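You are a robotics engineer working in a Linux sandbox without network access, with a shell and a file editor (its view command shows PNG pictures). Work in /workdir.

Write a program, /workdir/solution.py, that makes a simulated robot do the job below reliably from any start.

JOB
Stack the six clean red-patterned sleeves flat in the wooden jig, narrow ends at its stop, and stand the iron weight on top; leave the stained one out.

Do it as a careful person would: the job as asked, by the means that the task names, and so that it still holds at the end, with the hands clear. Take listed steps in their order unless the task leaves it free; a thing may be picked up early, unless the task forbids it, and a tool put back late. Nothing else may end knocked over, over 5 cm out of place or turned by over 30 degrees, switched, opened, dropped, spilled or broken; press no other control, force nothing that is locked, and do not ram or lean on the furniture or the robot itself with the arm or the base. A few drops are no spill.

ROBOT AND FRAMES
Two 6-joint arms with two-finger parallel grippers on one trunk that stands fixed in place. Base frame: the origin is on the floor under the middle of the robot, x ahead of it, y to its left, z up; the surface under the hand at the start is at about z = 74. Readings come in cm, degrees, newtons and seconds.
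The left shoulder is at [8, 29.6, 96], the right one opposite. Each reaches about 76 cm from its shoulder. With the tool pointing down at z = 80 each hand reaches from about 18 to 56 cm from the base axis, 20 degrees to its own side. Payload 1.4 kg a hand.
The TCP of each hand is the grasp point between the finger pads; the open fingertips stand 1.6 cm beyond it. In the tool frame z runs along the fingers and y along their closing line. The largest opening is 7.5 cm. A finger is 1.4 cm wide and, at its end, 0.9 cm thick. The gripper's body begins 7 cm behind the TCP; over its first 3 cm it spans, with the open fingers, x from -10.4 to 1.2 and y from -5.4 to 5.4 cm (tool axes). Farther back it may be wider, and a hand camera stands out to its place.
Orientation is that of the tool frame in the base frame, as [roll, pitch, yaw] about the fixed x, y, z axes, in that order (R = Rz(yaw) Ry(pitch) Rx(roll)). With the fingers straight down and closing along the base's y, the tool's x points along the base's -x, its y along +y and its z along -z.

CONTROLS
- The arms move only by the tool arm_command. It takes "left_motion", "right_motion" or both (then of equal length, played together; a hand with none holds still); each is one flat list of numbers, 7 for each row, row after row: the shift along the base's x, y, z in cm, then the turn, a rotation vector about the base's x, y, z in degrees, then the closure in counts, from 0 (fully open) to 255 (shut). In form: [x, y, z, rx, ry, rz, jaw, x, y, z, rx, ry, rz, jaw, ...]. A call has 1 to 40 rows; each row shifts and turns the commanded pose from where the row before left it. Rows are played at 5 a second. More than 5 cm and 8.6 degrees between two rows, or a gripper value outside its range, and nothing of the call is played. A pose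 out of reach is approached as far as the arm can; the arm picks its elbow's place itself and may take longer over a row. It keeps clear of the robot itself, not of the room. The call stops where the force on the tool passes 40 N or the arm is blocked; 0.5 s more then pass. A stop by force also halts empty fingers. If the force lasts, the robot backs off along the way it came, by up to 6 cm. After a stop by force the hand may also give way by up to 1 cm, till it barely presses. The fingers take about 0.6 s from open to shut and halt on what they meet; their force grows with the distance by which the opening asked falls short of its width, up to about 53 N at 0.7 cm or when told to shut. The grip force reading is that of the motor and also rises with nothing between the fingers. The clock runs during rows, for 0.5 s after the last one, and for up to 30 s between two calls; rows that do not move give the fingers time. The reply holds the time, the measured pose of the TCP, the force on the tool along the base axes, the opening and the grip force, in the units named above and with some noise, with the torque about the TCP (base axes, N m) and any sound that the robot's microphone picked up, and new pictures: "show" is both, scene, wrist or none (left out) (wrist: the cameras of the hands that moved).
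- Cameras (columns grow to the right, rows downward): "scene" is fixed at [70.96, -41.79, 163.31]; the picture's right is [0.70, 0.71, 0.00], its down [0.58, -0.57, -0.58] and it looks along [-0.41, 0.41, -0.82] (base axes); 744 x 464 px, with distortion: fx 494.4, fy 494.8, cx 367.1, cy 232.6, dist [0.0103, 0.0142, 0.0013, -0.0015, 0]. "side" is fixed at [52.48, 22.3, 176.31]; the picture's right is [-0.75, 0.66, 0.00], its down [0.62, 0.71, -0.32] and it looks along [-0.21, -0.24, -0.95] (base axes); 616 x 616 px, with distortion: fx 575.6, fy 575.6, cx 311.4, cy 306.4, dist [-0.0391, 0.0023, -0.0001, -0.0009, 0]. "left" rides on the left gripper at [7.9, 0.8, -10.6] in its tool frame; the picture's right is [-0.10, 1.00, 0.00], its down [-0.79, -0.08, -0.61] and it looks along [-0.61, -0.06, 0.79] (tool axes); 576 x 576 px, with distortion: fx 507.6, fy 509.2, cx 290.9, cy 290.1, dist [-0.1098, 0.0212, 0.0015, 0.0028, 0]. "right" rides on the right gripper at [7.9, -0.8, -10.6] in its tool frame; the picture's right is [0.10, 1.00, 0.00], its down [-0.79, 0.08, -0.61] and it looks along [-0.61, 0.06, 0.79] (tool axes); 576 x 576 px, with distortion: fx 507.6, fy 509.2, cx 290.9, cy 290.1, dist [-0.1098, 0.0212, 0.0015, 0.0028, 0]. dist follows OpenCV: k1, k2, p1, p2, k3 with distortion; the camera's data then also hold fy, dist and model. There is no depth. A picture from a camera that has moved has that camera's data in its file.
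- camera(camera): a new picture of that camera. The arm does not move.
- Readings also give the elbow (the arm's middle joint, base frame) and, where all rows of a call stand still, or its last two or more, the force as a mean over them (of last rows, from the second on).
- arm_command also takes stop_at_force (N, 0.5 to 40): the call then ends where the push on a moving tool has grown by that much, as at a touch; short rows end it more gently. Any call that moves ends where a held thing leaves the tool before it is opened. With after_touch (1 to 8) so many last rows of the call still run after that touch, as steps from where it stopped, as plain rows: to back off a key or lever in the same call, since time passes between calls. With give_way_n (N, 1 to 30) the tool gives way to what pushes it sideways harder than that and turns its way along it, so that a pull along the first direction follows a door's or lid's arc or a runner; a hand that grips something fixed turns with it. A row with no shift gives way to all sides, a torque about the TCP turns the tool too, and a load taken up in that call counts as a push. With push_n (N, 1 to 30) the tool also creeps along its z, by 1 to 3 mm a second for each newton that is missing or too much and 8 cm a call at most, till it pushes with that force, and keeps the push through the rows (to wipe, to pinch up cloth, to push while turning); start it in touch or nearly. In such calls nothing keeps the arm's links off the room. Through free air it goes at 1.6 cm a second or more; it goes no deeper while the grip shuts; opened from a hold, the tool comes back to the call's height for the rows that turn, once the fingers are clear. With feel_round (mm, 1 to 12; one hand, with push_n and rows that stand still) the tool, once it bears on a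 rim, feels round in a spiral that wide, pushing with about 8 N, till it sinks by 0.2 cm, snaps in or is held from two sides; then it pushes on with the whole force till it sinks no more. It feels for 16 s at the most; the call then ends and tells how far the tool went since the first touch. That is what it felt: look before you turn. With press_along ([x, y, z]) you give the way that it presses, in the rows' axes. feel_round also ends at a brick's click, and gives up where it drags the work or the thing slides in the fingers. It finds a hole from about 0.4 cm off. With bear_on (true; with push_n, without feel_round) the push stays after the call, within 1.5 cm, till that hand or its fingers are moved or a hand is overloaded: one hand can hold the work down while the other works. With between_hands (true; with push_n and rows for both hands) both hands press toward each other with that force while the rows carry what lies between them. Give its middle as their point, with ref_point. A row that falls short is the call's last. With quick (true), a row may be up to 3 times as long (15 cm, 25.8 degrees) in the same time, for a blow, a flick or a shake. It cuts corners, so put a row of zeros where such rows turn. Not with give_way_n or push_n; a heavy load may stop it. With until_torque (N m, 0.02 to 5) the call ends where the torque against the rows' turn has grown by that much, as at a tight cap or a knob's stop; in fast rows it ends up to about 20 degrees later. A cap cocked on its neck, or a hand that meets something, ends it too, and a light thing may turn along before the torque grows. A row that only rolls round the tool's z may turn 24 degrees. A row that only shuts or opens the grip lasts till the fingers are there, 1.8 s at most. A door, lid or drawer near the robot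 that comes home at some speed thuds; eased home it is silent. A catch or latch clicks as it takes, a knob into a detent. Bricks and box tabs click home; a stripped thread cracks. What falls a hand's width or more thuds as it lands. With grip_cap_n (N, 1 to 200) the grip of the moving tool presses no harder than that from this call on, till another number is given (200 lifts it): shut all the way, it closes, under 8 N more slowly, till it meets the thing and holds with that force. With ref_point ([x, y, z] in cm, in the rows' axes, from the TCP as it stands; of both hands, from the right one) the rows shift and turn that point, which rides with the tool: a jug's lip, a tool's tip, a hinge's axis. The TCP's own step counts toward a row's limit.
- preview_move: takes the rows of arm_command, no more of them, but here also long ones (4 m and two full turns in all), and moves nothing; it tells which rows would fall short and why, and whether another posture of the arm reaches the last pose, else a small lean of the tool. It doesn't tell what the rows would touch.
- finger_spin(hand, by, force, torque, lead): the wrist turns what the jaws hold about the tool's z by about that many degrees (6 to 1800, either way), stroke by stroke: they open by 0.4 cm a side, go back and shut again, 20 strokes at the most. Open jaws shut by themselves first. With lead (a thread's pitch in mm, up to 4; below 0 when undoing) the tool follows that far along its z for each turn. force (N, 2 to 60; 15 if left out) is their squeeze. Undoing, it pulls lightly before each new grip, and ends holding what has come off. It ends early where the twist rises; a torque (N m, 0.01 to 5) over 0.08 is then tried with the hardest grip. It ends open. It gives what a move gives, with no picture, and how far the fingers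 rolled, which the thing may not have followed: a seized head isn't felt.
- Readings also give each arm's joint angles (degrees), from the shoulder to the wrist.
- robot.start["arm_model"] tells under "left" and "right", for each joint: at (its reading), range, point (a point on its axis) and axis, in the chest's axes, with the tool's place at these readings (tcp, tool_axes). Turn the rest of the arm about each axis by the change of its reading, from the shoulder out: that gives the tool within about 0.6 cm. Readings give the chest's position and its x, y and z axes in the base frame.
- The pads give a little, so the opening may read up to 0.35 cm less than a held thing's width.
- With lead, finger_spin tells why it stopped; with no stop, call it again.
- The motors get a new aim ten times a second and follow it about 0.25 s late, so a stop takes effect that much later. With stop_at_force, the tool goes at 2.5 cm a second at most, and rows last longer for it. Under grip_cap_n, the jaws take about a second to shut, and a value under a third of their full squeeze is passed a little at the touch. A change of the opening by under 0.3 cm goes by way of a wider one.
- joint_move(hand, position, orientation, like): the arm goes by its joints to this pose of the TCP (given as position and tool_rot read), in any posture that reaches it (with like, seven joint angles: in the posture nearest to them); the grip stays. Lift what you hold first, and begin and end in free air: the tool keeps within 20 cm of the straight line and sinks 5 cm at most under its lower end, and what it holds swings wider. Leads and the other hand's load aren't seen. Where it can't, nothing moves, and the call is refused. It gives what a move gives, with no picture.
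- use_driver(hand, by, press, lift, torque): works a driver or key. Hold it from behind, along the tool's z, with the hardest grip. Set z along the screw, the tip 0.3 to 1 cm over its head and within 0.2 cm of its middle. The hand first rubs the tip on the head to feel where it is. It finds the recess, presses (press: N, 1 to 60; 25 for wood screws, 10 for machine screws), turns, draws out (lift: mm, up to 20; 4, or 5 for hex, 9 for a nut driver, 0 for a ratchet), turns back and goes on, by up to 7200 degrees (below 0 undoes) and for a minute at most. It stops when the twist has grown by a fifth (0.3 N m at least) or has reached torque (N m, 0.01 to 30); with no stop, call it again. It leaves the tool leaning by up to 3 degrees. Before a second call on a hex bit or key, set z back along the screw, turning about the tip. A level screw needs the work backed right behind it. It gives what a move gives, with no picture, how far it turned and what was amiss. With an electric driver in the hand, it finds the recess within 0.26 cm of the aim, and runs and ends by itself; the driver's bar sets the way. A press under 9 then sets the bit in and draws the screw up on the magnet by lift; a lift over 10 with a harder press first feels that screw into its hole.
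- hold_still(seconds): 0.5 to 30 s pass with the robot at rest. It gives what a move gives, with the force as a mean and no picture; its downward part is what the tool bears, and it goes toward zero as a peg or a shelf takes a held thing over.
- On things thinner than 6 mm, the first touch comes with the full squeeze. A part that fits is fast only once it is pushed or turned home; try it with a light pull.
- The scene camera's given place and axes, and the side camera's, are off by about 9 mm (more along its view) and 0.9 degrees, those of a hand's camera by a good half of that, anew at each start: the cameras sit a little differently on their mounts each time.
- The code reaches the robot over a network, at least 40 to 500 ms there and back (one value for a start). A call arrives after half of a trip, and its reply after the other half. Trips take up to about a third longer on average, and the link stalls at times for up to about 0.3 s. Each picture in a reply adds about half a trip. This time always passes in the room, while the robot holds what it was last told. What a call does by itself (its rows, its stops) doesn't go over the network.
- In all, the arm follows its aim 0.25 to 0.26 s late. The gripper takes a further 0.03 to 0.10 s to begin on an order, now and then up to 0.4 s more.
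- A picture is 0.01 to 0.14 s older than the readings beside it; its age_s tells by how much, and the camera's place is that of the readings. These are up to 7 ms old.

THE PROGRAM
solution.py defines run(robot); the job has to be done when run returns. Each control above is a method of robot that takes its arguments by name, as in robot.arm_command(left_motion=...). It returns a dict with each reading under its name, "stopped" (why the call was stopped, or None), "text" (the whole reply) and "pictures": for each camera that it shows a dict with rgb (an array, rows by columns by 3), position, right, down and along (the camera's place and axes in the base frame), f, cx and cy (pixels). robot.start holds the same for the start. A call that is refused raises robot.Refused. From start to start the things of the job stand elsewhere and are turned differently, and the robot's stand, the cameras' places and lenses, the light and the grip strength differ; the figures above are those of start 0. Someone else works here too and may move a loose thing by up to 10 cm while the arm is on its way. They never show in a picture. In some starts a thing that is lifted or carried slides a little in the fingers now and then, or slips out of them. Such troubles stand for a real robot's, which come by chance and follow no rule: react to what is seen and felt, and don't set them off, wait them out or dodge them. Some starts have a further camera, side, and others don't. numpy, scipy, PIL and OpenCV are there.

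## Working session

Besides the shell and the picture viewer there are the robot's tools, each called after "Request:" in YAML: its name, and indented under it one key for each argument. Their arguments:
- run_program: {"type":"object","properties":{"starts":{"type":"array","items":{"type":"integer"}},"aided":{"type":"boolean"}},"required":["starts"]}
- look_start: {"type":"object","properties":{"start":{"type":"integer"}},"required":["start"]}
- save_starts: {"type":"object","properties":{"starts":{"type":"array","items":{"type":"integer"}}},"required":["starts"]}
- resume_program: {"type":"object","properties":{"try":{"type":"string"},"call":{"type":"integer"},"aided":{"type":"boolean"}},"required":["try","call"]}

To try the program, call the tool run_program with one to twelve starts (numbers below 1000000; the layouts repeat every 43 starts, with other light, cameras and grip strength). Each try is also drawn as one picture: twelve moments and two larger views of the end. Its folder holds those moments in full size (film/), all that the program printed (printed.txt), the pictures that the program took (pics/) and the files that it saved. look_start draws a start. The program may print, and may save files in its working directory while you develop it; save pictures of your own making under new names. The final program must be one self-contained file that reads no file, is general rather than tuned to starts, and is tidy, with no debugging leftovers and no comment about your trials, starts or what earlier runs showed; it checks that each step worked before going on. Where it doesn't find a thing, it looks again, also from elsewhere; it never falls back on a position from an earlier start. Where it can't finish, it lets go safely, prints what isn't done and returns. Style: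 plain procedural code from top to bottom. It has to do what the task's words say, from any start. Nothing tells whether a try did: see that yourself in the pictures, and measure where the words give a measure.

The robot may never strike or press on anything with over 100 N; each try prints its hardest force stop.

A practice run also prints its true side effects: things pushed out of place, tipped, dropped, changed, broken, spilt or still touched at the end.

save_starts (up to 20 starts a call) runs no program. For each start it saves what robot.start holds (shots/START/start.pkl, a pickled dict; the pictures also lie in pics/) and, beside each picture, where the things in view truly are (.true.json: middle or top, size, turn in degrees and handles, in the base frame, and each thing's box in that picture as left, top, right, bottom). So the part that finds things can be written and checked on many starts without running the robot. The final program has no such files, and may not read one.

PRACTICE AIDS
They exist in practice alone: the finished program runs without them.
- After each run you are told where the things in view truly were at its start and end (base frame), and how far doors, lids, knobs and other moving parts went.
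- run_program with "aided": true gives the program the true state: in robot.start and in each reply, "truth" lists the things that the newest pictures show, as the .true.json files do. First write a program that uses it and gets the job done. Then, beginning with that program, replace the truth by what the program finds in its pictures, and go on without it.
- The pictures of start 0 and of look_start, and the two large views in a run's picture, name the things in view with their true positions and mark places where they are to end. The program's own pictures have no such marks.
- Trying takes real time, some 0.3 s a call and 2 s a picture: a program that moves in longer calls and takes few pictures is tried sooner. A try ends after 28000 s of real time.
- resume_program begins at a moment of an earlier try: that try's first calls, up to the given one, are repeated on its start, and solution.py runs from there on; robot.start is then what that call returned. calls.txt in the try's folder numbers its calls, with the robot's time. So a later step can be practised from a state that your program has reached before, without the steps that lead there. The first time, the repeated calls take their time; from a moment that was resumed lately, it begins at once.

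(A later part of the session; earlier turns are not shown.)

View /tmp/v/ends110.png

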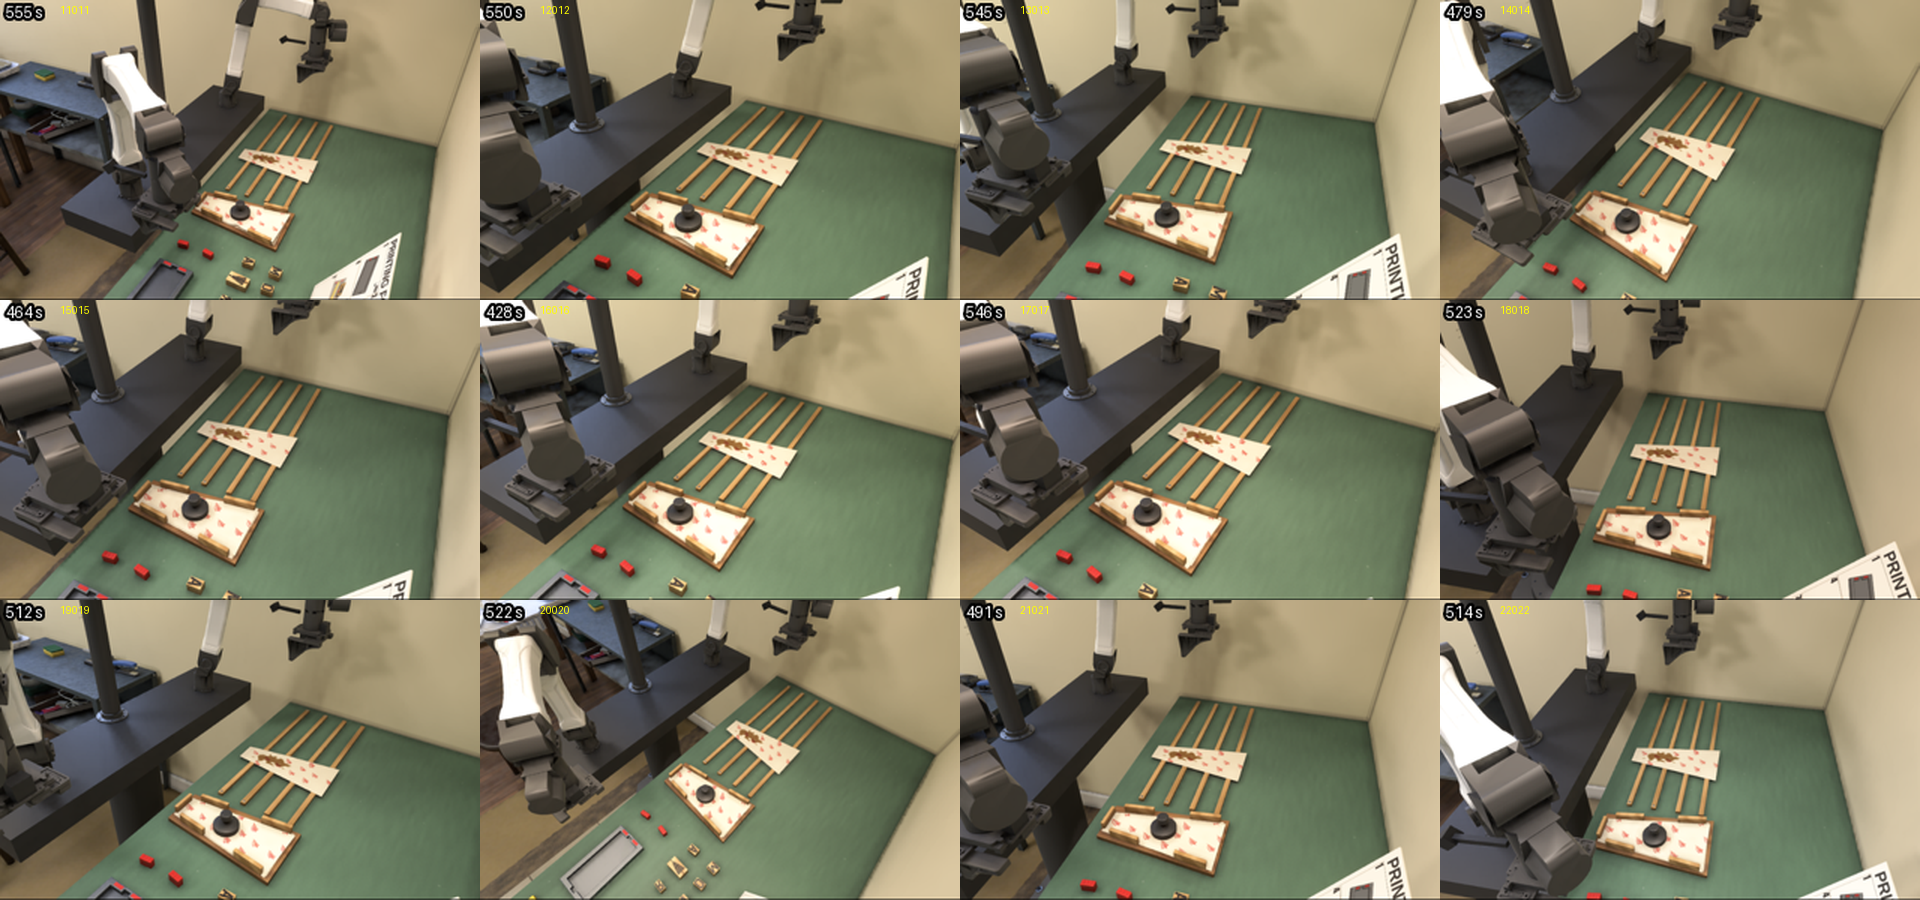

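Request:
run_program:
  starts: [23023,24024,25025,26026,27027,28028,29029,30030,31031,32032,33033,34034]
  aided: false

```text
start 23023: the program ran to its end; ended at 432 s after 258 calls; force stops 0; side effects: none; picture: runs/111_start23023/film.png
truly, at the start (base frame, cm): red-patterned sleeve middle [43.4, 34.2, 75.0]; red-patterned sleeve middle [43.7, 26.9, 75.0]; red-patterned sleeve middle [44.0, 20.1, 75.0]; red-patterned sleeve middle [43.4, 12.9, 75.0]; red-patterned sleeve middle [44.0, -1.1, 75.0]; red-patterned sleeve middle [43.4, -8.2, 75.0]; round iron weight middle [69.2, -18.0, 76.3], turned 179.0 degrees; red locking key middle [33.5, -42.0, 75.0], turned -83.0 degrees; red locking key middle [41.5, -42.0, 75.0], turned -98.0 degrees; steel printing frame middle [36.0, -59.5, 74.9], turned -90.0 degrees; stained red-patterned sleeve middle [43.7, 6.1, 75.0]; spit picture block middle [52.8, -46.5, 75.2], turned -2.0 degrees; letter a block middle [52.8, -40.0, 75.2], turned -87.0 degrees; letter r block middle [52.8, -53.0, 75.2], turned -96.0 degrees; letter o block middle [60.5, -45.6, 75.2], turned -85.0 degrees; letter m block middle [60.5, -40.0, 75.2], turned -94.0 degrees
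truly, at the end (base frame, cm): red-patterned sleeve middle [43.5, -24.9, 75.5]; red-patterned sleeve middle [43.4, -24.7, 75.5]; red-patterned sleeve middle [43.4, -24.6, 75.4]; red-patterned sleeve middle [43.5, -24.8, 75.3]; red-patterned sleeve middle [43.4, -24.6, 75.3]; red-patterned sleeve middle [43.4, -24.5, 75.2]; round iron weight middle [42.7, -24.1, 77.8], turned 179.0 degrees; red locking key middle [33.5, -42.0, 75.0], turned -83.0 degrees; red locking key middle [41.5, -42.0, 75.0], turned -98.0 degrees; steel printing frame middle [36.0, -59.5, 74.9], turned -90.0 degrees; spit picture block middle [52.8, -46.5, 75.2], turned -2.0 degrees; letter a block middle [52.8, -40.0, 75.2], turned -87.0 degrees; letter r block middle [52.8, -53.0, 75.2], turned -96.0 degrees; stained red-patterned sleeve middle [42.8, 5.9, 75.0]; letter o block middle [60.5, -45.6, 75.2], turned -85.0 degrees; letter m block middle [60.5, -40.0, 75.2], turned -94.0 degrees

start 24024: the program ran to its end; ended at 496 s after 279 calls; force stops 0; side effects: none; picture: runs/111_start24024/film.png
truly, at the start (base frame, cm): red-patterned sleeve middle [38.4, 44.2, 75.0]; red-patterned sleeve middle [38.7, 36.9, 75.0]; red-patterned sleeve middle [39.0, 30.1, 75.0]; red-patterned sleeve middle [38.4, 22.9, 75.0]; red-patterned sleeve middle [39.0, 9.0, 75.0]; red-patterned sleeve middle [38.4, 1.9, 75.0]; round iron weight middle [60.8, -20.4, 76.3], turned -141.0 degrees; red locking key middle [28.5, -32.0, 75.0], turned -83.0 degrees; steel printing frame middle [31.0, -49.5, 74.9], turned -90.0 degrees; red locking key middle [36.5, -32.0, 75.0], turned -98.0 degrees; stained red-patterned sleeve middle [38.7, 16.2, 75.0]; letter r block middle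 [47.8, -43.0, 75.2], turned -96.0 degrees; spit picture block middle [47.8, -36.5, 75.2], turned -2.0 degrees; letter a block middle [47.8, -30.0, 75.2], turned -87.0 degrees; letter a block middle [55.5, -41.1, 75.2], turned 88.0 degrees; letter o block middle [55.5, -35.5, 75.2], turned -85.0 degrees
truly, at the end (base frame, cm): red-patterned sleeve middle [38.5, -15.0, 75.5]; red-patterned sleeve middle [38.5, -14.9, 75.5]; red-patterned sleeve middle [38.5, -14.5, 75.4]; red-patterned sleeve middle [38.4, -14.6, 75.3]; red-patterned sleeve middle [38.4, -14.9, 75.3]; red-patterned sleeve middle [38.5, -14.7, 75.2]; round iron weight middle [37.9, -14.2, 77.8], turned -124.0 degrees; steel printing frame middle [31.0, -49.5, 74.9], turned -90.0 degrees; red locking key middle [28.5, -32.0, 75.0], turned -83.0 degrees; red locking key middle [36.5, -32.0, 75.0], turned -98.0 degrees; letter r block middle [47.8, -43.0, 75.2], turned -96.0 degrees; spit picture block middle [47.8, -36.5, 75.2], turned -2.0 degrees; yellow spacing bar middle [33.5, -67.0, 74.6], turned 2.0 degrees; letter a block middle [47.8, -30.0, 75.2], turned -87.0 degrees; stained red-patterned sleeve middle [38.2, 16.2, 75.0]; letter s block middle [55.5, -46.7, 75.2], turned -93.0 degrees

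start 25025: the program ran to its end; ended at 486 s after 252 calls; force stops 0; side effects: none; picture: runs/111_start25025/film.png
truly, at the start (base frame, cm): red-patterned sleeve middle [38.4, 34.2, 75.0]; red-patterned sleeve middle [38.7, 26.9, 75.0]; red-patterned sleeve middle [39.0, 20.1, 75.0]; red-patterned sleeve middle [38.4, 12.9, 75.0]; red-patterned sleeve middle [39.0, -1.1, 75.0]; red-patterned sleeve middle [38.4, -8.2, 75.0]; round iron weight middle [60.2, -9.2, 76.3], turned -97.0 degrees; stained red-patterned sleeve middle [38.7, 6.1, 75.0]; red locking key middle [28.5, -42.0, 75.0], turned -83.0 degrees; red locking key middle [36.5, -42.0, 75.0], turned -98.0 degrees; letter a block middle [47.8, -40.0, 75.2], turned -87.0 degrees; letter m block middle [55.5, -40.0, 75.2], turned -94.0 degrees; spit picture block middle [47.8, -46.5, 75.2], turned -2.0 degrees
truly, at the end (base frame, cm): red-patterned sleeve middle [38.4, -24.9, 75.5]; red-patterned sleeve middle [38.5, -24.8, 75.5]; red-patterned sleeve middle [38.5, -24.6, 75.4]; red-patterned sleeve middle [38.5, -24.8, 75.3]; red-patterned sleeve middle [38.5, -24.8, 75.3]; red-patterned sleeve middle [38.5, -24.3, 75.2]; round iron weight middle [37.3, -24.6, 77.8], turned -109.0 degrees; red locking key middle [28.5, -42.0, 75.0], turned -83.0 degrees; red locking key middle [36.5, -42.0, 75.0], turned -98.0 degrees; steel printing frame middle [31.0, -59.5, 74.9], turned -90.0 degrees; spit picture block middle [47.8, -46.5, 75.2], turned -2.0 degrees; letter a block middle [47.8, -40.0, 75.2], turned -87.0 degrees; letter r block middle [47.8, -53.0, 75.2], turned -96.0 degrees; stained red-patterned sleeve middle [38.3, 5.7, 75.0]; letter o block middle [55.5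, -45.6, 75.2], turned -85.0 degrees; letter m block middle [55.5, -40.0, 75.2], turned -94.0 degrees

start 26026: the program ran to its end; ended at 483 s after 290 calls; force stops 2, the hardest at 53 N; side effects: none; picture: runs/111_start26026/film.png
truly, at the start (base frame, cm): red-patterned sleeve middle [43.4, 39.2, 75.0]; red-patterned sleeve middle [43.7, 31.9, 75.0]; red-patterned sleeve middle [44.0, 25.1, 75.0]; red-patterned sleeve middle [43.4, 17.9, 75.0]; red-patterned sleeve middle [44.0, 3.9, 75.0]; red-patterned sleeve middle [43.4, -3.2, 75.0]; round iron weight middle [70.1, -8.2, 76.3], turned -48.0 degrees; red locking key middle [33.5, -37.0, 75.0], turned -83.0 degrees; red locking key middle [41.5, -37.0, 75.0], turned -98.0 degrees; steel printing frame middle [36.0, -54.5, 74.9], turned -90.0 degrees; stained red-patterned sleeve middle [43.7, 11.1, 75.0]; spit picture block middle [52.8, -41.5, 75.2], turned -2.0 degrees; letter r block middle [52.8, -48.0, 75.2], turned -96.0 degrees; letter a block middle [52.8, -35.0, 75.2], turned -87.0 degrees; yellow spacing bar middle [38.5, -72.0, 74.6], turned 2.0 degrees; letter o block middle [60.5, -40.6, 75.2], turned -85.0 degrees
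truly, at the end (base frame, cm): red-patterned sleeve middle [43.5, -19.7, 75.5]; red-patterned sleeve middle [43.5, -19.8, 75.5]; red-patterned sleeve middle [43.5, -19.3, 75.4]; red-patterned sleeve middle [43.5, -19.5, 75.3]; red-patterned sleeve middle [43.4, -19.7, 75.3]; red-patterned sleeve middle [43.4, -19.5, 75.2]; round iron weight middle [43.0, -19.2, 77.8], turned -65.0 degrees; red locking key middle [33.5, -37.0, 75.0], turned -83.0 degrees; steel printing frame middle [36.0, -54.5, 74.9], turned -90.0 degrees; red locking key middle [41.5, -37.0, 75.0], turned -98.0 degrees; letter r block middle [52.8, -48.0, 75.2], turned -96.0 degrees; spit picture block middle [52.8, -41.5, 75.2], turned -2.0 degrees; stained red-patterned sleeve middle [42.9, 11.4, 75.0]; letter a block middle [52.8, -35.0, 75.2], turned -87.0 degrees; yellow spacing bar middle [38.5, -72.0, 74.6], turned 2.0 degrees; letter a block middle [60.5, -46.1, 75.2], turned 88.0 degrees

start 27027: the program ran to its end; ended at 424 s after 253 calls; force stops 0; side effects: none; picture: runs/111_start27027/film.png
truly, at the start (base frame, cm): red-patterned sleeve middle [43.4, 34.2, 75.0]; red-patterned sleeve middle [43.7, 26.9, 75.0]; red-patterned sleeve middle [44.0, 20.1, 75.0]; red-patterned sleeve middle [43.4, 12.9, 75.0]; red-patterned sleeve middle [44.0, -1.1, 75.0]; red-patterned sleeve middle [43.4, -8.2, 75.0]; round iron weight middle [62.9, -21.0, 76.3], turned -35.0 degrees; red locking key middle [33.5, -42.0, 75.0], turned -83.0 degrees; red locking key middle [41.5, -42.0, 75.0], turned -98.0 degrees; steel printing frame middle [36.0, -59.5, 74.9], turned -90.0 degrees; spit picture block middle [52.8, -46.5, 75.2], turned -2.0 degrees; stained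 red-patterned sleeve middle [43.7, 6.1, 75.0]; letter a block middle [52.8, -40.0, 75.2], turned -87.0 degrees; letter r block middle [52.8, -53.0, 75.2], turned -96.0 degrees; letter o block middle [60.5, -45.6, 75.2], turned -85.0 degrees; yellow spacing bar middle [38.5, -77.0, 74.6], turned 2.0 degrees
truly, at the end (base frame, cm): red-patterned sleeve middle [43.5, -24.5, 75.5]; red-patterned sleeve middle [43.5, -24.7, 75.5]; red-patterned sleeve middle [43.4, -24.9, 75.4]; red-patterned sleeve middle [43.4, -24.5, 75.3]; red-patterned sleeve middle [43.4, -25.0, 75.3]; red-patterned sleeve middle [43.4, -24.6, 75.2]; round iron weight middle [43.4, -24.3, 77.8], turned -35.0 degrees; red locking key middle [33.5, -42.0, 75.0], turned -83.0 degrees; red locking key middle [41.5, -42.0, 75.0], turned -98.0 degrees; steel printing frame middle [36.0, -59.5, 74.9], turned -90.0 degrees; spit picture block middle [52.8, -46.5, 75.2], turned -2.0 degrees; letter a block middle [52.8, -40.0, 75.2], turned -87.0 degrees; letter r block middle [52.8, -53.0, 75.2], turned -96.0 degrees; stained red-patterned sleeve middle [42.9, 5.5, 75.0]; letter o block middle [60.5, -45.6, 75.2], turned -85.0 degrees; letter m block middle [60.5, -40.0, 75.2], turned -94.0 degrees

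start 28028: the program ran to its end; ended at 593 s after 306 calls; force stops 0; side effects: none; picture: runs/111_start28028/film.png
truly, at the start (base frame, cm): red-patterned sleeve middle [43.4, 44.2, 75.0]; red-patterned sleeve middle [43.7, 36.9, 75.0]; red-patterned sleeve middle [44.0, 30.1, 75.0]; red-patterned sleeve middle [43.4, 22.9, 75.0]; red-patterned sleeve middle [44.0, 9.0, 75.0]; red-patterned sleeve middle [43.4, 1.9, 75.0]; round iron weight middle [66.0, -19.6, 76.3], turned -127.0 degrees; red locking key middle [33.5, -32.0, 75.0], turned -83.0 degrees; steel printing frame middle [36.0, -49.5, 74.9], turned -90.0 degrees; red locking key middle [41.5, -32.0, 75.0], turned -98.0 degrees; stained red-patterned sleeve middle [43.7, 16.2, 75.0]; letter r block middle [52.8, -43.0, 75.2], turned -96.0 degrees; spit picture block middle [52.8, -36.5, 75.2], turned -2.0 degrees; letter a block middle [52.8, -30.0, 75.2], turned -87.0 degrees; yellow spacing bar middle [38.5, -67.0, 74.6], turned 2.0 degrees; letter a block middle [60.5, -41.1, 75.2], turned 88.0 degrees
truly, at the end (base frame, cm): red-patterned sleeve middle [43.4, -14.8, 75.5]; red-patterned sleeve middle [43.4, -14.9, 75.5]; red-patterned sleeve middle [43.4, -14.7, 75.4]; red-patterned sleeve middle [43.5, -14.6, 75.3]; red-patterned sleeve middle [43.5, -14.6, 75.3]; red-patterned sleeve middle [43.4, -14.5, 75.2]; round iron weight middle [43.1, -14.0, 77.8], turned -114.0 degrees; steel printing frame middle [36.0, -49.5, 74.9], turned -90.0 degrees; red locking key middle [33.5, -32.0, 75.0], turned -83.0 degrees; red locking key middle [41.5, -32.0, 75.0], turned -98.0 degrees; yellow spacing bar middle [38.5, -67.0, 74.6], turned 2.0 degrees; letter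 r block middle [52.8, -43.0, 75.2], turned -96.0 degrees; spit picture block middle [52.8, -36.5, 75.2], turned -2.0 degrees; stained red-patterned sleeve middle [43.4, 16.0, 75.0]; letter a block middle [52.8, -30.0, 75.2], turned -87.0 degrees; letter s block middle [60.5, -46.7, 75.2], turned -93.0 degrees

start 29029: the program ran to its end; ended at 516 s after 286 calls; force stops 0; side effects: none; picture: runs/111_start29029/film.png
truly, at the start (base frame, cm): red-patterned sleeve middle [38.4, 49.2, 75.0]; red-patterned sleeve middle [38.7, 41.9, 75.0]; red-patterned sleeve middle [39.0, 35.1, 75.0]; red-patterned sleeve middle [38.4, 27.9, 75.0]; red-patterned sleeve middle [39.0, 13.9, 75.0]; red-patterned sleeve middle [38.4, 6.8, 75.0]; round iron weight middle [58.3, 2.4, 76.3], turned 34.0 degrees; stained red-patterned sleeve middle [38.7, 21.1, 75.0]; steel printing frame middle [31.0, -44.5, 74.9], turned -90.0 degrees; red locking key middle [28.5, -27.0, 75.0], turned -83.0 degrees; red locking key middle [36.5, -27.0, 75.0], turned -98.0 degrees; letter r block middle [47.8, -38.0, 75.2], turned -96.0 degrees; spit picture block middle [47.8, -31.5, 75.2], turned -2.0 degrees; letter a block middle [47.8, -25.0, 75.2], turned -87.0 degrees; letter a block middle [55.5, -36.1, 75.2], turned 88.0 degrees; letter s block middle [55.5, -41.7, 75.2], turned -93.0 degrees
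truly, at the end (base frame, cm): red-patterned sleeve middle [38.5, -9.4, 75.5]; red-patterned sleeve middle [38.6, -9.8, 75.5]; red-patterned sleeve middle [38.4, -9.5, 75.4]; red-patterned sleeve middle [38.5, -9.4, 75.3]; red-patterned sleeve middle [38.5, -9.8, 75.3]; red-patterned sleeve middle [38.4, -9.2, 75.2]; round iron weight middle [37.6, -9.4, 77.8], turned 40.0 degrees; steel printing frame middle [31.0, -44.5, 74.9], turned -90.0 degrees; red locking key middle [28.5, -27.0, 75.0], turned -83.0 degrees; red locking key middle [36.5, -27.0, 75.0], turned -98.0 degrees; yellow spacing bar middle [33.5, -62.0, 74.6], turned 2.0 degrees; letter r block middle [47.8, -38.0, 75.2], turned -96.0 degrees; spit picture block middle [47.8, -31.5, 75.2], turned -2.0 degrees; stained red-patterned sleeve middle [38.4, 20.5, 75.0]; letter a block middle [47.8, -25.0, 75.2], turned -87.0 degrees; letter s block middle [55.5, -41.7, 75.2], turned -93.0 degrees

start 30030: the program ran to its end; ended at 487 s after 273 calls; force stops 0; side effects: none; picture: runs/111_start30030/film.png
truly, at the start (base frame, cm): red-patterned sleeve middle [33.4, 39.2, 75.0]; red-patterned sleeve middle [33.7, 31.9, 75.0]; red-patterned sleeve middle [34.0, 25.1, 75.0]; red-patterned sleeve middle [33.4, 17.9, 75.0]; red-patterned sleeve middle [34.0, 3.9, 75.0]; red-patterned sleeve middle [33.4, -3.2, 75.0]; round iron weight middle [55.1, -15.7, 76.3], turned 8.0 degrees; red locking key middle [31.5, -37.0, 75.0], turned -98.0 degrees; red locking key middle [23.5, -37.0, 75.0], turned -83.0 degrees; steel printing frame middle [26.0, -54.5, 74.9], turned -90.0 degrees; stained red-patterned sleeve middle [33.7, 11.1, 75.0]; spit picture block middle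 [42.8, -41.5, 75.2], turned -2.0 degrees; letter r block middle [42.8, -48.0, 75.2], turned -96.0 degrees; letter a block middle [42.8, -35.0, 75.2], turned -87.0 degrees; letter o block middle [50.5, -40.6, 75.2], turned -85.0 degrees; letter a block middle [50.5, -46.1, 75.2], turned 88.0 degrees
truly, at the end (base frame, cm): red-patterned sleeve middle [33.5, -19.8, 75.5]; red-patterned sleeve middle [33.6, -19.7, 75.5]; red-patterned sleeve middle [33.4, -19.5, 75.4]; red-patterned sleeve middle [33.5, -19.8, 75.3]; red-patterned sleeve middle [33.4, -19.6, 75.3]; red-patterned sleeve middle [33.8, -19.6, 75.2]; round iron weight middle [32.7, -19.4, 77.8], turned 12.0 degrees; red locking key middle [23.5, -37.0, 75.0], turned -83.0 degrees; red locking key middle [31.5, -37.0, 75.0], turned -98.0 degrees; steel printing frame middle [26.0, -54.5, 74.9], turned -90.0 degrees; spit picture block middle [42.8, -41.5, 75.2], turned -2.0 degrees; letter r block middle [42.8, -48.0, 75.2], turned -96.0 degrees; letter a block middle [42.8, -35.0, 75.2], turned -87.0 degrees; letter a block middle [50.5, -46.1, 75.2], turned 88.0 degrees; letter o block middle [50.5, -40.6, 75.2], turned -85.0 degrees; letter s block middle [50.5, -51.7, 75.2], turned -93.0 degrees

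start 31031: the program ran to its end; ended at 515 s after 273 calls; force stops 0; side effects: none; picture: runs/111_start31031/film.png
truly, at the start (base frame, cm): red-patterned sleeve middle [38.4, 34.2, 75.0]; red-patterned sleeve middle [38.7, 26.9, 75.0]; red-patterned sleeve middle [39.0, 20.1, 75.0]; red-patterned sleeve middle [38.4, 12.9, 75.0]; red-patterned sleeve middle [39.0, -1.0, 75.0]; red-patterned sleeve middle [38.4, -8.1, 75.0]; round iron weight middle [59.7, -32.3, 76.3], turned 60.0 degrees; stained red-patterned sleeve middle [38.7, 6.2, 75.0]; red locking key middle [28.5, -42.0, 75.0], turned -83.0 degrees; red locking key middle [36.5, -42.0, 75.0], turned -98.0 degrees; steel printing frame middle [31.0, -59.5, 74.9], turned -90.0 degrees; spit picture block middle [47.8, -46.5, 75.2], turned -2.0 degrees; letter r block middle [47.8, -53.0, 75.2], turned -96.0 degrees; letter a block middle [47.8, -40.0, 75.2], turned -87.0 degrees; letter o block middle [55.5, -45.5, 75.2], turned -85.0 degrees; letter a block middle [55.5, -51.1, 75.2], turned 88.0 degrees
truly, at the end (base frame, cm): red-patterned sleeve middle [38.5, -24.7, 75.5]; red-patterned sleeve middle [38.5, -24.8, 75.5]; red-patterned sleeve middle [38.5, -24.4, 75.4]; red-patterned sleeve middle [38.5, -24.5, 75.3]; red-patterned sleeve middle [38.4, -24.6, 75.3]; red-patterned sleeve middle [38.5, -24.3, 75.2]; round iron weight middle [37.9, -24.3, 77.8], turned 72.0 degrees; red locking key middle [28.5, -42.0, 75.0], turned -83.0 degrees; red locking key middle [36.5, -42.0, 75.0], turned -98.0 degrees; steel printing frame middle [31.0, -59.5, 74.9], turned -90.0 degrees; spit picture block middle [47.8, -46.5, 75.2], turned -2.0 degrees; letter a block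 middle [47.8, -40.0, 75.2], turned -87.0 degrees; letter r block middle [47.8, -53.0, 75.2], turned -96.0 degrees; stained red-patterned sleeve middle [38.4, 5.8, 75.0]; letter o block middle [55.5, -45.5, 75.2], turned -85.0 degrees; letter a block middle [55.5, -51.1, 75.2], turned 88.0 degrees

start 32032: the program ran to its end; ended at 466 s after 267 calls; force stops 0; side effects: none; picture: runs/111_start32032/film.png
truly, at the start (base frame, cm): red-patterned sleeve middle [33.4, 34.2, 75.0]; red-patterned sleeve middle [33.7, 26.9, 75.0]; red-patterned sleeve middle [34.0, 20.1, 75.0]; red-patterned sleeve middle [33.4, 12.9, 75.0]; red-patterned sleeve middle [34.0, -1.1, 75.0]; red-patterned sleeve middle [33.4, -8.2, 75.0]; round iron weight middle [60.1, -10.6, 76.3], turned -12.0 degrees; stained red-patterned sleeve middle [33.7, 6.1, 75.0]; red locking key middle [31.5, -42.0, 75.0], turned -98.0 degrees; letter a block middle [42.8, -40.0, 75.2], turned -87.0 degrees; red locking key middle [23.5, -42.0, 75.0], turned -83.0 degrees; letter m block middle [50.5, -40.0, 75.2], turned -94.0 degrees; spit picture block middle [42.8, -46.5, 75.2], turned -2.0 degrees; letter o block middle [50.5, -45.6, 75.2], turned -85.0 degrees
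truly, at the end (base frame, cm): red-patterned sleeve middle [33.6, -24.6, 75.5]; red-patterned sleeve middle [33.5, -24.5, 75.5]; red-patterned sleeve middle [33.5, -24.5, 75.4]; red-patterned sleeve middle [33.5, -24.5, 75.3]; red-patterned sleeve middle [33.5, -24.7, 75.3]; red-patterned sleeve middle [33.4, -24.3, 75.2]; round iron weight middle [32.5, -24.7, 77.8], turned 15.0 degrees; red locking key middle [23.5, -42.0, 75.0], turned -83.0 degrees; red locking key middle [31.5, -42.0, 75.0], turned -98.0 degrees; steel printing frame middle [26.0, -59.5, 74.9], turned -90.0 degrees; spit picture block middle [42.8, -46.5, 75.2], turned -2.0 degrees; letter a block middle [42.8, -40.0, 75.2], turned -87.0 degrees; letter r block middle [42.8, -53.0, 75.2], turned -96.0 degrees; stained red-patterned sleeve middle [33.3, 5.8, 75.0]; letter o block middle [50.5, -45.6, 75.2], turned -85.0 degrees; letter m block middle [50.5, -40.0, 75.2], turned -94.0 degrees

start 33033: the program ran to its end; ended at 534 s after 285 calls; force stops 1, the hardest at 54 N; side effects: none; picture: runs/111_start33033/film.png
truly, at the start (base frame, cm): red-patterned sleeve middle [43.4, 44.2, 75.0]; red-patterned sleeve middle [43.7, 36.9, 75.0]; red-patterned sleeve middle [44.0, 30.1, 75.0]; red-patterned sleeve middle [43.4, 22.9, 75.0]; red-patterned sleeve middle [44.0, 8.9, 75.0]; red-patterned sleeve middle [43.4, 1.8, 75.0]; round iron weight middle [70.0, -17.4, 76.3], turned 96.0 degrees; steel printing frame middle [36.0, -49.5, 74.9], turned -90.0 degrees; red locking key middle [33.5, -32.0, 75.0], turned -83.0 degrees; stained red-patterned sleeve middle [43.7, 16.1, 75.0]; red locking key middle [41.5, -32.0, 75.0], turned -98.0 degrees; letter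 r block middle [52.8, -43.0, 75.2], turned -96.0 degrees; spit picture block middle [52.8, -36.5, 75.2], turned -2.0 degrees; letter a block middle [52.8, -30.0, 75.2], turned -87.0 degrees; yellow spacing bar middle [38.5, -67.0, 74.6], turned 2.0 degrees; letter a block middle [60.5, -41.1, 75.2], turned 88.0 degrees
truly, at the end (base frame, cm): red-patterned sleeve middle [43.8, -14.7, 75.5]; red-patterned sleeve middle [43.5, -14.8, 75.5]; red-patterned sleeve middle [43.5, -14.5, 75.4]; red-patterned sleeve middle [43.4, -15.0, 75.3]; red-patterned sleeve middle [43.7, -15.0, 75.3]; red-patterned sleeve middle [43.5, -14.6, 75.2]; round iron weight middle [43.3, -14.4, 77.8], turned 108.0 degrees; steel printing frame middle [36.0, -49.5, 74.9], turned -90.0 degrees; red locking key middle [33.5, -32.0, 75.0], turned -83.0 degrees; red locking key middle [41.5, -32.0, 75.0], turned -98.0 degrees; yellow spacing bar middle [38.5, -67.0, 74.6], turned 2.0 degrees; letter r block middle [52.8, -43.0, 75.2], turned -96.0 degrees; spit picture block middle [52.8, -36.5, 75.2], turned -2.0 degrees; stained red-patterned sleeve middle [43.5, 15.8, 75.0]; letter a block middle [52.8, -30.0, 75.2], turned -87.0 degrees; letter s block middle [60.5, -46.7, 75.2], turned -93.0 degrees

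start 34034: the program ran to its end; ended at 347 s after 204 calls; force stops 0; side effects: none; picture: runs/111_start34034/film.png
truly, at the start (base frame, cm): red-patterned sleeve middle [38.4, 34.2, 75.0]; red-patterned sleeve middle [38.7, 26.9, 75.0]; red-patterned sleeve middle [39.0, 20.1, 75.0]; red-patterned sleeve middle [38.4, 12.9, 75.0]; red-patterned sleeve middle [39.0, -1.0, 75.0]; red-patterned sleeve middle [38.4, -8.1, 75.0]; round iron weight middle [65.6, -20.0, 76.3], turned -77.0 degrees; red locking key middle [28.5, -42.0, 75.0], turned -83.0 degrees; red locking key middle [36.5, -42.0, 75.0], turned -98.0 degrees; steel printing frame middle [31.0, -59.5, 74.9], turned -90.0 degrees; spit picture block middle [47.8, -46.5, 75.2], turned -2.0 degrees; letter a block middle [47.8, -40.0, 75.2], turned -87.0 degrees; letter r block middle [47.8, -53.0, 75.2], turned -96.0 degrees; stained red-patterned sleeve middle [38.7, 6.2, 75.0]; letter o block middle [55.5, -45.5, 75.2], turned -85.0 degrees; letter m block middle [55.5, -40.0, 75.2], turned -94.0 degrees
truly, at the end (base frame, cm): red-patterned sleeve middle [41.7, 18.0, 76.7]; red-patterned sleeve middle [38.5, -24.7, 75.5]; red-patterned sleeve middle [38.5, -24.9, 75.4]; red-patterned sleeve middle [38.4, -24.7, 75.4]; red-patterned sleeve middle [38.5, -24.7, 75.3]; red-patterned sleeve middle [38.7, -24.6, 75.2]; round iron weight middle [65.6, -20.0, 76.3], turned -77.0 degrees; red locking key middle [28.5, -42.0, 75.0], turned -83.0 degrees; red locking key middle [36.5, -42.0, 75.0], turned -98.0 degrees; steel printing frame middle [31.0, -59.5, 74.9], turned -90.0 degrees; spit picture block middle [47.8, -46.5, 75.2], turned -2.0 degrees; letter a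 block middle [47.8, -40.0, 75.2], turned -87.0 degrees; letter r block middle [47.8, -53.0, 75.2], turned -96.0 degrees; letter o block middle [55.5, -45.5, 75.2], turned -85.0 degrees; letter m block middle [55.5, -40.0, 75.2], turned -94.0 degrees; letter a block middle [55.5, -51.1, 75.2], turned 88.0 degrees
Not done: stacking the clean sleeves and standing the weight on them, because sleeve 7 of the row is not found.
```

```bash
cd /workdir; sed -n 400,760p solution.py
```

```text
    origin, before, (aim, aim_axes) = arm["place"], arm["motors"], arm["aim"]
    lead = np.clip(inverse(arm, aim, aim_axes, before)[0] - before, *arm["lead"])
    place, axes, rows, passed, way = arm["place"], arm["axes"], [], [], np.zeros(6)
    q = anchor = before + arm["bias"]
    for k, (goal, goal_axes) in enumerate(poses):
        swing = rotvec(goal_axes @ axes.T)
        n = int(max(np.linalg.norm(goal - place) / step, np.linalg.norm(swing) / (2.5 * step))) + 1
        for s in np.arange(1, n + 1) / n:
            q = inverse(arm, place + s * (goal - place), spin(s * swing) @ axes, q)[0]
            moving = np.abs(q - anchor) > 0.08
            way, anchor = np.where(moving, np.sign(q - anchor), way), np.where(moving, q, anchor)
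            lead = np.where(way > 0, arm["lead"][1], np.where(way < 0, arm["lead"][0], 0.6 * lead + 0.4 * arm["lead"].mean(0)))
            target, target_axes, _ = forward(arm, q - arm["bias"] + lead)
            row = np.r_[target - aim, rotvec(target_axes @ aim_axes.T)]
            parts = int(max(np.linalg.norm(row[:3]) / 4.9, np.linalg.norm(row[3:]) / 8.4)) + 1
            rows += [[*(row / parts), counts]] * parts
            passed.append((place + (s - 0.5 / n) * (goal - place), k))
            aim, aim_axes = target, target_axes
        place, axes = goal, goal_axes
    rows += [[0, 0, 0, 0, 0, 0, counts]] * rest
    for k in range(0, len(rows), 40):
        chosen = {key: value for key, value in options.items() if key != "show" or k + 40 >= len(rows)}
        reply = arm["robot"].arm_command(**{arm["name"] + "_motion": np.ravel(rows[k:k + 40]).tolist()}, **chosen)
        stopped, short = bool(reply["stopped"]), "out of reach" in reply["text"]
        if stopped or short:
            break
    if short and "body" in reply["text"] and reply[arm["name"] + "_position"][2] > DECK + 6:
        reply = arm["robot"].arm_command(**{arm["name"] + "_motion": [3, 0, 0, 0, 0, 0, counts] + [0, 0, 0, 0, 0, 0, counts] * 2})
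    read(arm, reply)
    missing, loaded = np.linalg.norm(place - arm["place"]), arm["gap"] > arm["opening"] + 1
    arm["aim"] = aim, aim_axes
    if stopped or short or free and rest and missing > 2.5 and not loaded:
        arm["aim"] = forward(arm, arm["motors"] + (0 if stopped else lead))[:2]
    elif free and rest:
        learn(arm, way, way * (arm["motors"] - before) > 0.15)
    if stopped and free and passed and missing > 3:
        stalls += missing > np.linalg.norm(place - origin) - 1
        if stalls > 3:
            raise Unfinished("the %s arm is blocked" % arm["name"])
        k = min(passed, key=lambda point: np.linalg.norm(point[0] - arm["place"]))[1]
        return move(arm, poses[k:], step=1, rest=rest, stalls=stalls, **dict(options, stop_at_force=30))
    return not (stopped or short)


def arrive(arm, pose, within, **options):
    """Move to a pose, and again while the arm comes to rest too far from it."""
    for _ in range(4):
        move(arm, [pose], **options)
        if np.linalg.norm(arm["place"] - pose[0]) < within:
            break


def tip_at(frame, point, tilt, gap=0.0):
    """The TCP pose that puts the right-hand fingertip at a point of a flat frame (z above the deck), the tool tilted from straight down."""
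    axes = turn(z=frame[2] + tilt[2]) @ turn(x=tilt[0]) @ turn(y=tilt[1]) @ DOWN
    return outof(frame, point) + [0, 0, DECK] - axes @ [0, -gap / 2, 1.6], axes


def tip_of(arm, frame, gap=0.0):
    return into(frame, arm["place"] + arm["axes"] @ [0, -gap / 2, 1.6]) - [0, 0, DECK]


def touch(arm, frame, point, tilt, gap=0.0):
    """Lower the fingertip toward this point, and on past it, until something holds it up. Returns its height there."""
    for depth in point[2] - np.array([0, 0.5, 1.0]):
        move(arm, [tip_at(frame, (point[0], point[1], depth), tilt, gap)], step=1, free=False)
        level = tip_of(arm, frame, gap)[2]
        if level > depth + 0.3:
            break
    return level


def give(arm, way):
    """How far the soft joints let a fingertip go along each axis, for each cm that it is pushed up while it slides this way."""
    rates = forward(arm, arm["motors"])[2][:3]
    sideways = rates[:2] @ (PLAY * rates[2]) / (PLAY @ rates[2] ** 2)
    return np.r_[sideways * (0.65 - 0.5 * unit(way) @ outward(arm, arm["place"])), 1]


def from_shoulder(arm, point):
    return (point - arm["chest"] - arm["model"]["point"][0]) * [1, 1, 0]


def outward(arm, point):
    return unit(from_shoulder(arm, point))


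def bearing(arm, point):
    return np.degrees(np.arctan2(*outward(arm, point)[1::-1]))


def reaches(arm, pose, spare=2.5):
    return inverse(arm, pose[0] + spare * outward(arm, pose[0]), pose[1], arm["motors"])[1] < 0.05


def let_go(arm):
    """Stop aiming above the load, open and back off."""
    arm["lead"] = np.array([-PLAY, PLAY])
    move(arm, [(arm["place"], arm["axes"])], free=False)
    move(arm, [], 6, rest=4)
    place, axes = arm["place"], arm["axes"]
    move(arm, [(place - 1.5 * axes[:, 2] + [0, 0, 1.5], axes), (place - 4 * axes[:, 2] + [0, 0, 5], axes)], step=1.2)


def withdraw(arm):
    """Straight up, then back to the arm's resting place."""
    if np.linalg.norm(arm["place"] - arm["home"][0]) > 4:
        lift = arm["place"] + [0, 0, max(0, DECK + 10 - arm["place"][2])] - outward(arm, arm["place"])
        move(arm, [(lift, arm["axes"]), arm["home"]], rest=0)


def scene_view(robot):
    return new_view(robot.camera(camera="scene")["pictures"]["scene"])


def hand_view(arm):
    """What the hand's camera shows now, placed where the arm is believed to be."""
    name = arm["name"]
    picture = arm["reply"].get("pictures", {}).get(name) or arm["robot"].camera(camera=name)["pictures"][name]
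    if arm["mount"] is None:
        arm["mount"] = find_mount(picture, *forward(arm, arm["motors"])[:2], arm["gap"])
    view = dict(new_view(picture), place=arm["place"] + arm["axes"] @ arm["mount"][0], axes=arm["axes"] @ arm["mount"][1])
    mask_fingers(view, arm["place"], arm["axes"], arm["gap"])
    return view


def correct(arm, change):
    q = inverse(arm, arm["place"] + change[:3], spin(change[3:]) @ arm["axes"], arm["motors"] + arm["bias"])[0]
    believe(arm, q - arm["motors"])


# ---------------------------------------------------------------- looking

def things(job, without=None, margin=1.0):
    """The fixtures and the paper that may hide them; the sleeves on the rails are drawn larger by the margin."""
    parts = fixtures(job["jig"]) + [sleeve(pose, DECK, margin) for k, pose in job["row"].items() if k != without]
    return parts + [solid(job["jig"], (0, 30), (-4, -8.3), (4, 8.3), DECK, DECK + 0.2, PAPER)] * (job["stacked"] > 0)


def fixed_edges(job):
    return range(len(fixtures(job["jig"])))


def new_job(jig):
    """The jig, and where on the rails beside it to look for the sleeves, the topmost first."""
    return {"jig": jig, "row": {k: absolute(jig, (0.2, y, 0)) for k, y in enumerate(ROW)}, "stacked": 0, "doubt": 8, "skim": 0.17}


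def survey(view):
    """Where the scene camera sees the jig with the row of sleeves."""
    jig = np.array([28.0, -17.0, 0.0])
    for grids, gap in (([span(18, 1), span(25, 1), span(12, 4)], 3), ([span(1, 0.25), span(1, 0.25), span(3, 0.5)], 1.5)):
        solids = things(new_job(jig), margin=0)
        jig = search(view, outline(view, solids, range(len(solids)), 1.5), jig, grids, gap)
    return jig


def find_camera(view, arm, job, share, depth):
    """The change of the hand's believed pose that fits the view to the fixtures; None if they aren't recognised.

    It is sought ever farther off, in as many searches as depth; a hand that is not yet located is also tried tilted each way."""
    solids, centre, best = things(job, margin=0), np.r_[arm["place"][:2], 0], (0, None)
    edges = outline(view, solids, range(len(solids)), 0.8)
    searches = [(0, 1, 0, 7, 0.5), (1.5, 0.3, 0, 7, 0.7), (5, 0.5, 4, 12, 1.5)]
    searches, tilts = (searches[:depth], [np.zeros(3)]) if arm["located"] else (searches[2:], [np.zeros(3), *ring(5, 0, 6)])
    for (room, step, yaw, gap, doubt), tilt in itertools.product(searches, tilts):
        seen = search(shifted(view, arm["place"], np.r_[0, 0, 0, tilt]), edges, centre, [span(room, step), span(room, step), span(yaw, 4)], gap)
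        first = np.r_[(centre - seen)[:2], 0, rotvec(turn(z=-seen[2]) @ spin(tilt))]
        ranges = [reach for reach in (30, 18, 10, 6, 4) if reach < 40 * doubt]
        change, _, count, shares = fit(view, arm["place"], (doubt, 3 * doubt), ranges, things(job), fixed_edges(job), first)
        likely = np.linalg.norm(arm["place"] + change[:3] - forward(arm, arm["motors"])[0]) < job["doubt"]
        if likely and count > 1.1 * best[0] and count >= 40 and shares[0] > share:
            best = count, change
            if shares[0] > 0.85:
                break
    return best[1]


def look(arm, job, share=0.65, depth=3):
    """Correct the arm's bias by its camera's picture. Returns the corrected view, or None."""
    view = hand_view(arm)
    change = find_camera(view, arm, job, share, depth)
    if change is None:
        return None
    view = shifted(view, arm["place"], change)
    correct(arm, change)
    arm["located"] = True
    return view


def look_at_jig(arm, job, x=8, pitch=0, heights=(9, 13, 17)):
    """Rise clear of the robot's body, and look along the jig from above this x."""
    for height in heights:
        place, axes = tip_at(job["jig"], (x, -3, height), (40, pitch, -14))
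        risen = arm["place"] + [0, 0, max(0, place[2] - arm["place"][2])], arm["axes"]
        view = look(arm, job) if move(arm, [risen, (place, axes)], 7.5, rest=2, show="wrist") else None
        if view is not None:
            return view
    raise Unfinished("the jig is not recognised")


def find_jig(right):
    """Find the jig from above, then place it where the right arm's readings have it."""
    seen = survey(scene_view(right["robot"]))
    look_at_jig(right, new_job(seen), heights=(13, 17, 21))
    shift = np.r_[(forward(right, right["motors"])[0] - right["place"])[:2], 0]
    correct(right, np.r_[shift, 0, 0, 0])
    job = dict(new_job(seen + shift), doubt=3.5, scene_shift=shift)
    move(right, [tip_at(job["jig"], (15, -7.5, 5), (61, RAKE, EDGE_YAW))], 2, rest=2, show="wrist")
    look(right, job, depth=2)
    job["bias at jig"] = right["bias"]
    return job


def find_sleeve(arm, job, k):
    """Look for sleeve k where it was last known, then from higher up and farther around. Notes its pose; returns the view."""
    middle = absolute(job["row"][k], (14, 0, 0))
    for height, grids, gap in ((9, (span(2.5, 0.25), span(3, 0.25), span(12, 1)), 6), (14, (span(6, 0.5), span(8, 0.5), span(32, 2)), 9),
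                               (19, (span(10, 0.5), span(14, 0.5), span(45, 3)), 9)):
        if arm["name"] == "right":
            spot = tip_at(middle * [1, 1, 0], (-5, -8 - (height - 9) / 2, height), (44, 0, -14))
        else:
            spot = tip_at(np.r_[middle[0], middle[1] - 1, min(bearing(arm, middle), -15)], (-9, 0, height + 1), (0, 0, 0))
        move(arm, [spot], 7.5, rest=2, show="wrist")
        view = look(arm, job) or hand_view(arm)
        solids = things(job, without=k)
        edges = outline(view, solids + [sleeve(job["row"][k], DECK + 0.03)], [len(solids)], 0.7)
        pose = absolute(search(view, edges, middle, grids, gap), (-14, 0, 0))
        change, pose, _, shares = fit(view, arm["place"], (0.3, 0.9), (10, 6, 4, 4), solids, fixed_edges(job), pose=pose)
        if min(shares) > 0.65:
            view = shifted(view, arm["place"], change)
            correct(arm, change)
            job["row"][k] = pose
            return view
    raise Unfinished("sleeve %d of the row is not found" % (k + 1))


# ---------------------------------------------------------------- sleeves

def lift_off(arm, axes):
    """Raise the fingertips off a sleeve. If they have caught in it, open and shut them, however slowly they go, until they come loose."""
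    low = arm["place"]
    for k, opening in enumerate((0, 1, 3, 7.5, 0, 7.5)):
        for _ in range(25):
            move(arm, [(low + [0, 0, 2.2 if k else 3], axes)], opening, step=2, rest=8 * (k > 0), free=False)
            if arm["place"][2] > low[2] + 1.3:
                return
            if abs(arm["gap"] - opening) < 0.4:
                break
    raise Unfinished("the %s hand has caught in a sleeve" % arm["name"])


def drag(arm, start, goal, point, level, press):
    """Put the shut fingertips on a point of a sleeve at about this level, press, and slide it from one flat pose to another.

    The hand is turned to keep its camera off the robot's body, and presses less deep near the shoulder, where the arm is stiffer.
    Returns the share of the way that the fingertips made."""
    way = outof(goal, point) - outof(start, point)
    midway = outof(start, point) + way / 2
    inward = 1 if arm["name"] == "right" else -1
    heading = inward * max(inward * bearing(arm, midway), 75 * ramp(midway[0], 36.5, 26.5)) - start[2]
    press *= min(1, np.linalg.norm(from_shoulder(arm, midway)) / 39) ** 1.5
    for lean in range(8, 48, 8):
        tilt = (0, -lean, heading)
        x, y, z = np.add(point, [0, 0, level]) + turn(z=heading) @ turn(y=-lean) @ [0.2, 0, 0]
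        if all(reaches(arm, tip_at(pose, (x, y, z + 4), tilt)) for pose in (start, goal)):
            break
    move(arm, [tip_at(start, (x, y, z + 5), tilt)], 0, rest=0)
    arrive(arm, tip_at(start, (x, y, z + arm["level"] + 1.4), tilt), 0.5)
    arm["level"] = touch(arm, start, (x, y, z + arm["level"] - 0.7), tilt) - z
    z += arm["level"]
    ahead, length = -press * give(arm, way), np.linalg.norm(way)
    origin, (x, y, _) = arm["place"], tip_of(arm, start)
    for share in (1, 1, 1, 1) if length < 4 else (0.2, 0.6, 1, 1):
        place, axes = tip_at(start + share * (goal - start), (x, y, z), tilt)
        sliding = move(arm, [(place + ahead, axes)], step=1.2, free=False) and tip_of(arm, start)[2] > z - 0.6
        short = (place - arm["place"]) * [1, 1, 0]
        snagged = np.linalg.norm(short) > 2.2 or np.linalg.norm(arm["force"][:2]) > 20
        if snagged or not sliding or share == 1 and np.linalg.norm(short) < 0.25 + 0.07 * length:
            break
        ahead += 0.7 * short
    made = (arm["place"] - origin) @ way / length ** 2
    lift_off(arm, axes)
    return made


def slide(left, job, k, y):
    """Slide sleeve k along the rails in short legs, until it lies square and this far from the jig.

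    It may swivel under the fingertips, so they press on the rail from which that would straighten it.
    They also work it a little toward the robot, away from what stands beyond its wide end. Once stuck, they press elsewhere."""
    jig, slack, stuck = job["jig"], 1, 0
    for _ in range(14):
        find_sleeve(left, job, k)
        start = relative(jig, job["row"][k])
        middle, yaw = outof(start, (14, 0, 0))[1], start[2]
        rest = abs(y - middle)
        if rest < 1.3 * slack and abs(yaw) < 6 * slack:
            withdraw(left)
            return
        slack += 0.3 * (rest < 4)
        way = np.copysign(max(rest / (rest // 10 + 1), abs(yaw) / 4 - 2.5), y - middle)
        inward = np.clip(start[0] + 0.8, -0.5, 0.7)
        rail = RAILS[2 if stuck % 2 or -30 < np.sign(way) * yaw < -8 else 1] + inward / 2
        crossing = start[1] + (rail - start[0]) * np.tan(np.radians(yaw))
        point = into(start, (rail, crossing + np.sign(way) * (1.5, 2.7, -1.2)[stuck % 3], 0))
        goal = absolute(jig, (rail - inward - point[0], middle + way, 0))
        made = drag(left, job["row"][k], goal, point, 0, 0.9 if stuck else 1.2)
        job["row"][k] = job["row"][k] + min(made, 1) * (goal - job["row"][k])
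        stuck += made < 0.4
    raise Unfinished("sleeve %d of the row does not slide" % (k + 1))


def scoop_site(job, k):
    """Where the near edge of sleeve k crosses between the middle rails, and the yaw of a finger pad along that edge."""
    x, y, yaw = relative(job["jig"], absolute(job["row"][k], (15.5, -5.3, 0)))
    return absolute(job["jig"], (np.clip(x, 14.0, 15.4), y, 0)), EDGE_YAW + yaw


def scoop(arm, job, k):
    """Skim the lower finger over the table and under the edge of sleeve k, turn it flatter, shut and lift.

    Returns how far from its narrow end the sleeve is held, or None. After a miss it will skim lower, after a jam on the table higher.
    A sleeve that does not come up is let go."""
    site, yaw = scoop_site(job, k)
    upright, flat = (30, RAKE, yaw), (52, RAKE, yaw)
    move(arm, [tip_at(site, p, upright, SCOOP_GAP) for p in ((-0.5, -1.2, 4.5), (0, -0.7, 1.6))], SCOOP_GAP, step=2)
    table = touch(arm, site, (0, -0.7, -1.4), upright, SCOOP_GAP)
    for y, z in ((-1.2, 0.28), (-0.4, 0.13), (0.4, 0.03), (1.5, 0)):
        move(arm, [tip_at(site, (0, y, table + job["skim"] + z), upright, SCOOP_GAP)], step=0.5, free=y < 1)
        if tip_of(arm, site, SCOOP_GAP)[1] < min(y - 1, -0.3):
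            move(arm, [tip_at(site, (0, -2, z), upright, SCOOP_GAP) for z in (0.5, 4.5)], step=1.2, rest=0)
            job["skim"] += 0.08
            return None
    grip = tip_of(arm, job["row"][k], SCOOP_GAP)[0]
    move(arm, [tip_at(site, (0, 2.1, table + 1.0), flat, SCOOP_GAP)], step=1.2, rest=0)
    move(arm, [], 0, rest=4)
    job["row"][k] = job["row"][k] + [0, 1, 0]
    try:
        move(arm, [tip_at(site, p, flat) for p in ((0, 2.5, 4), (0, 0, 10))], step=2, rest=0, stalls=2)
    except Unfinished:
        let_go(arm)
        return None
    if arm["gap"] > HELD:
        return grip
    job["skim"] = max(0, job["skim"] - 0.06)
    return None


def bring(arm, job, k, grip):
    """Carry sleeve k to above the jig, hanging steeply so that it doesn't fold at the pads.

    If it slips out on the way, note where it must have fallen and return False."""
    believe(arm, job["bias at jig"])
    here, above = tip_of(arm, job["jig"]), np.array([grip + 4, 0.5, 13])
    count = int(here[1] / 10) + 1
    for share in np.arange(1, count + 1) / count:
        move(arm, [tip_at(job["jig"], here + share * (above - here), (52, RAKE, EDGE_YAW))], step=2.5, rest=0)
        x, y, _ = tip_of(arm, job["jig"])
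        if arm["gap"] <= HELD and y > 4:
            job["row"][k] = absolute(job["jig"], (x - grip, y + 6, 0))
```

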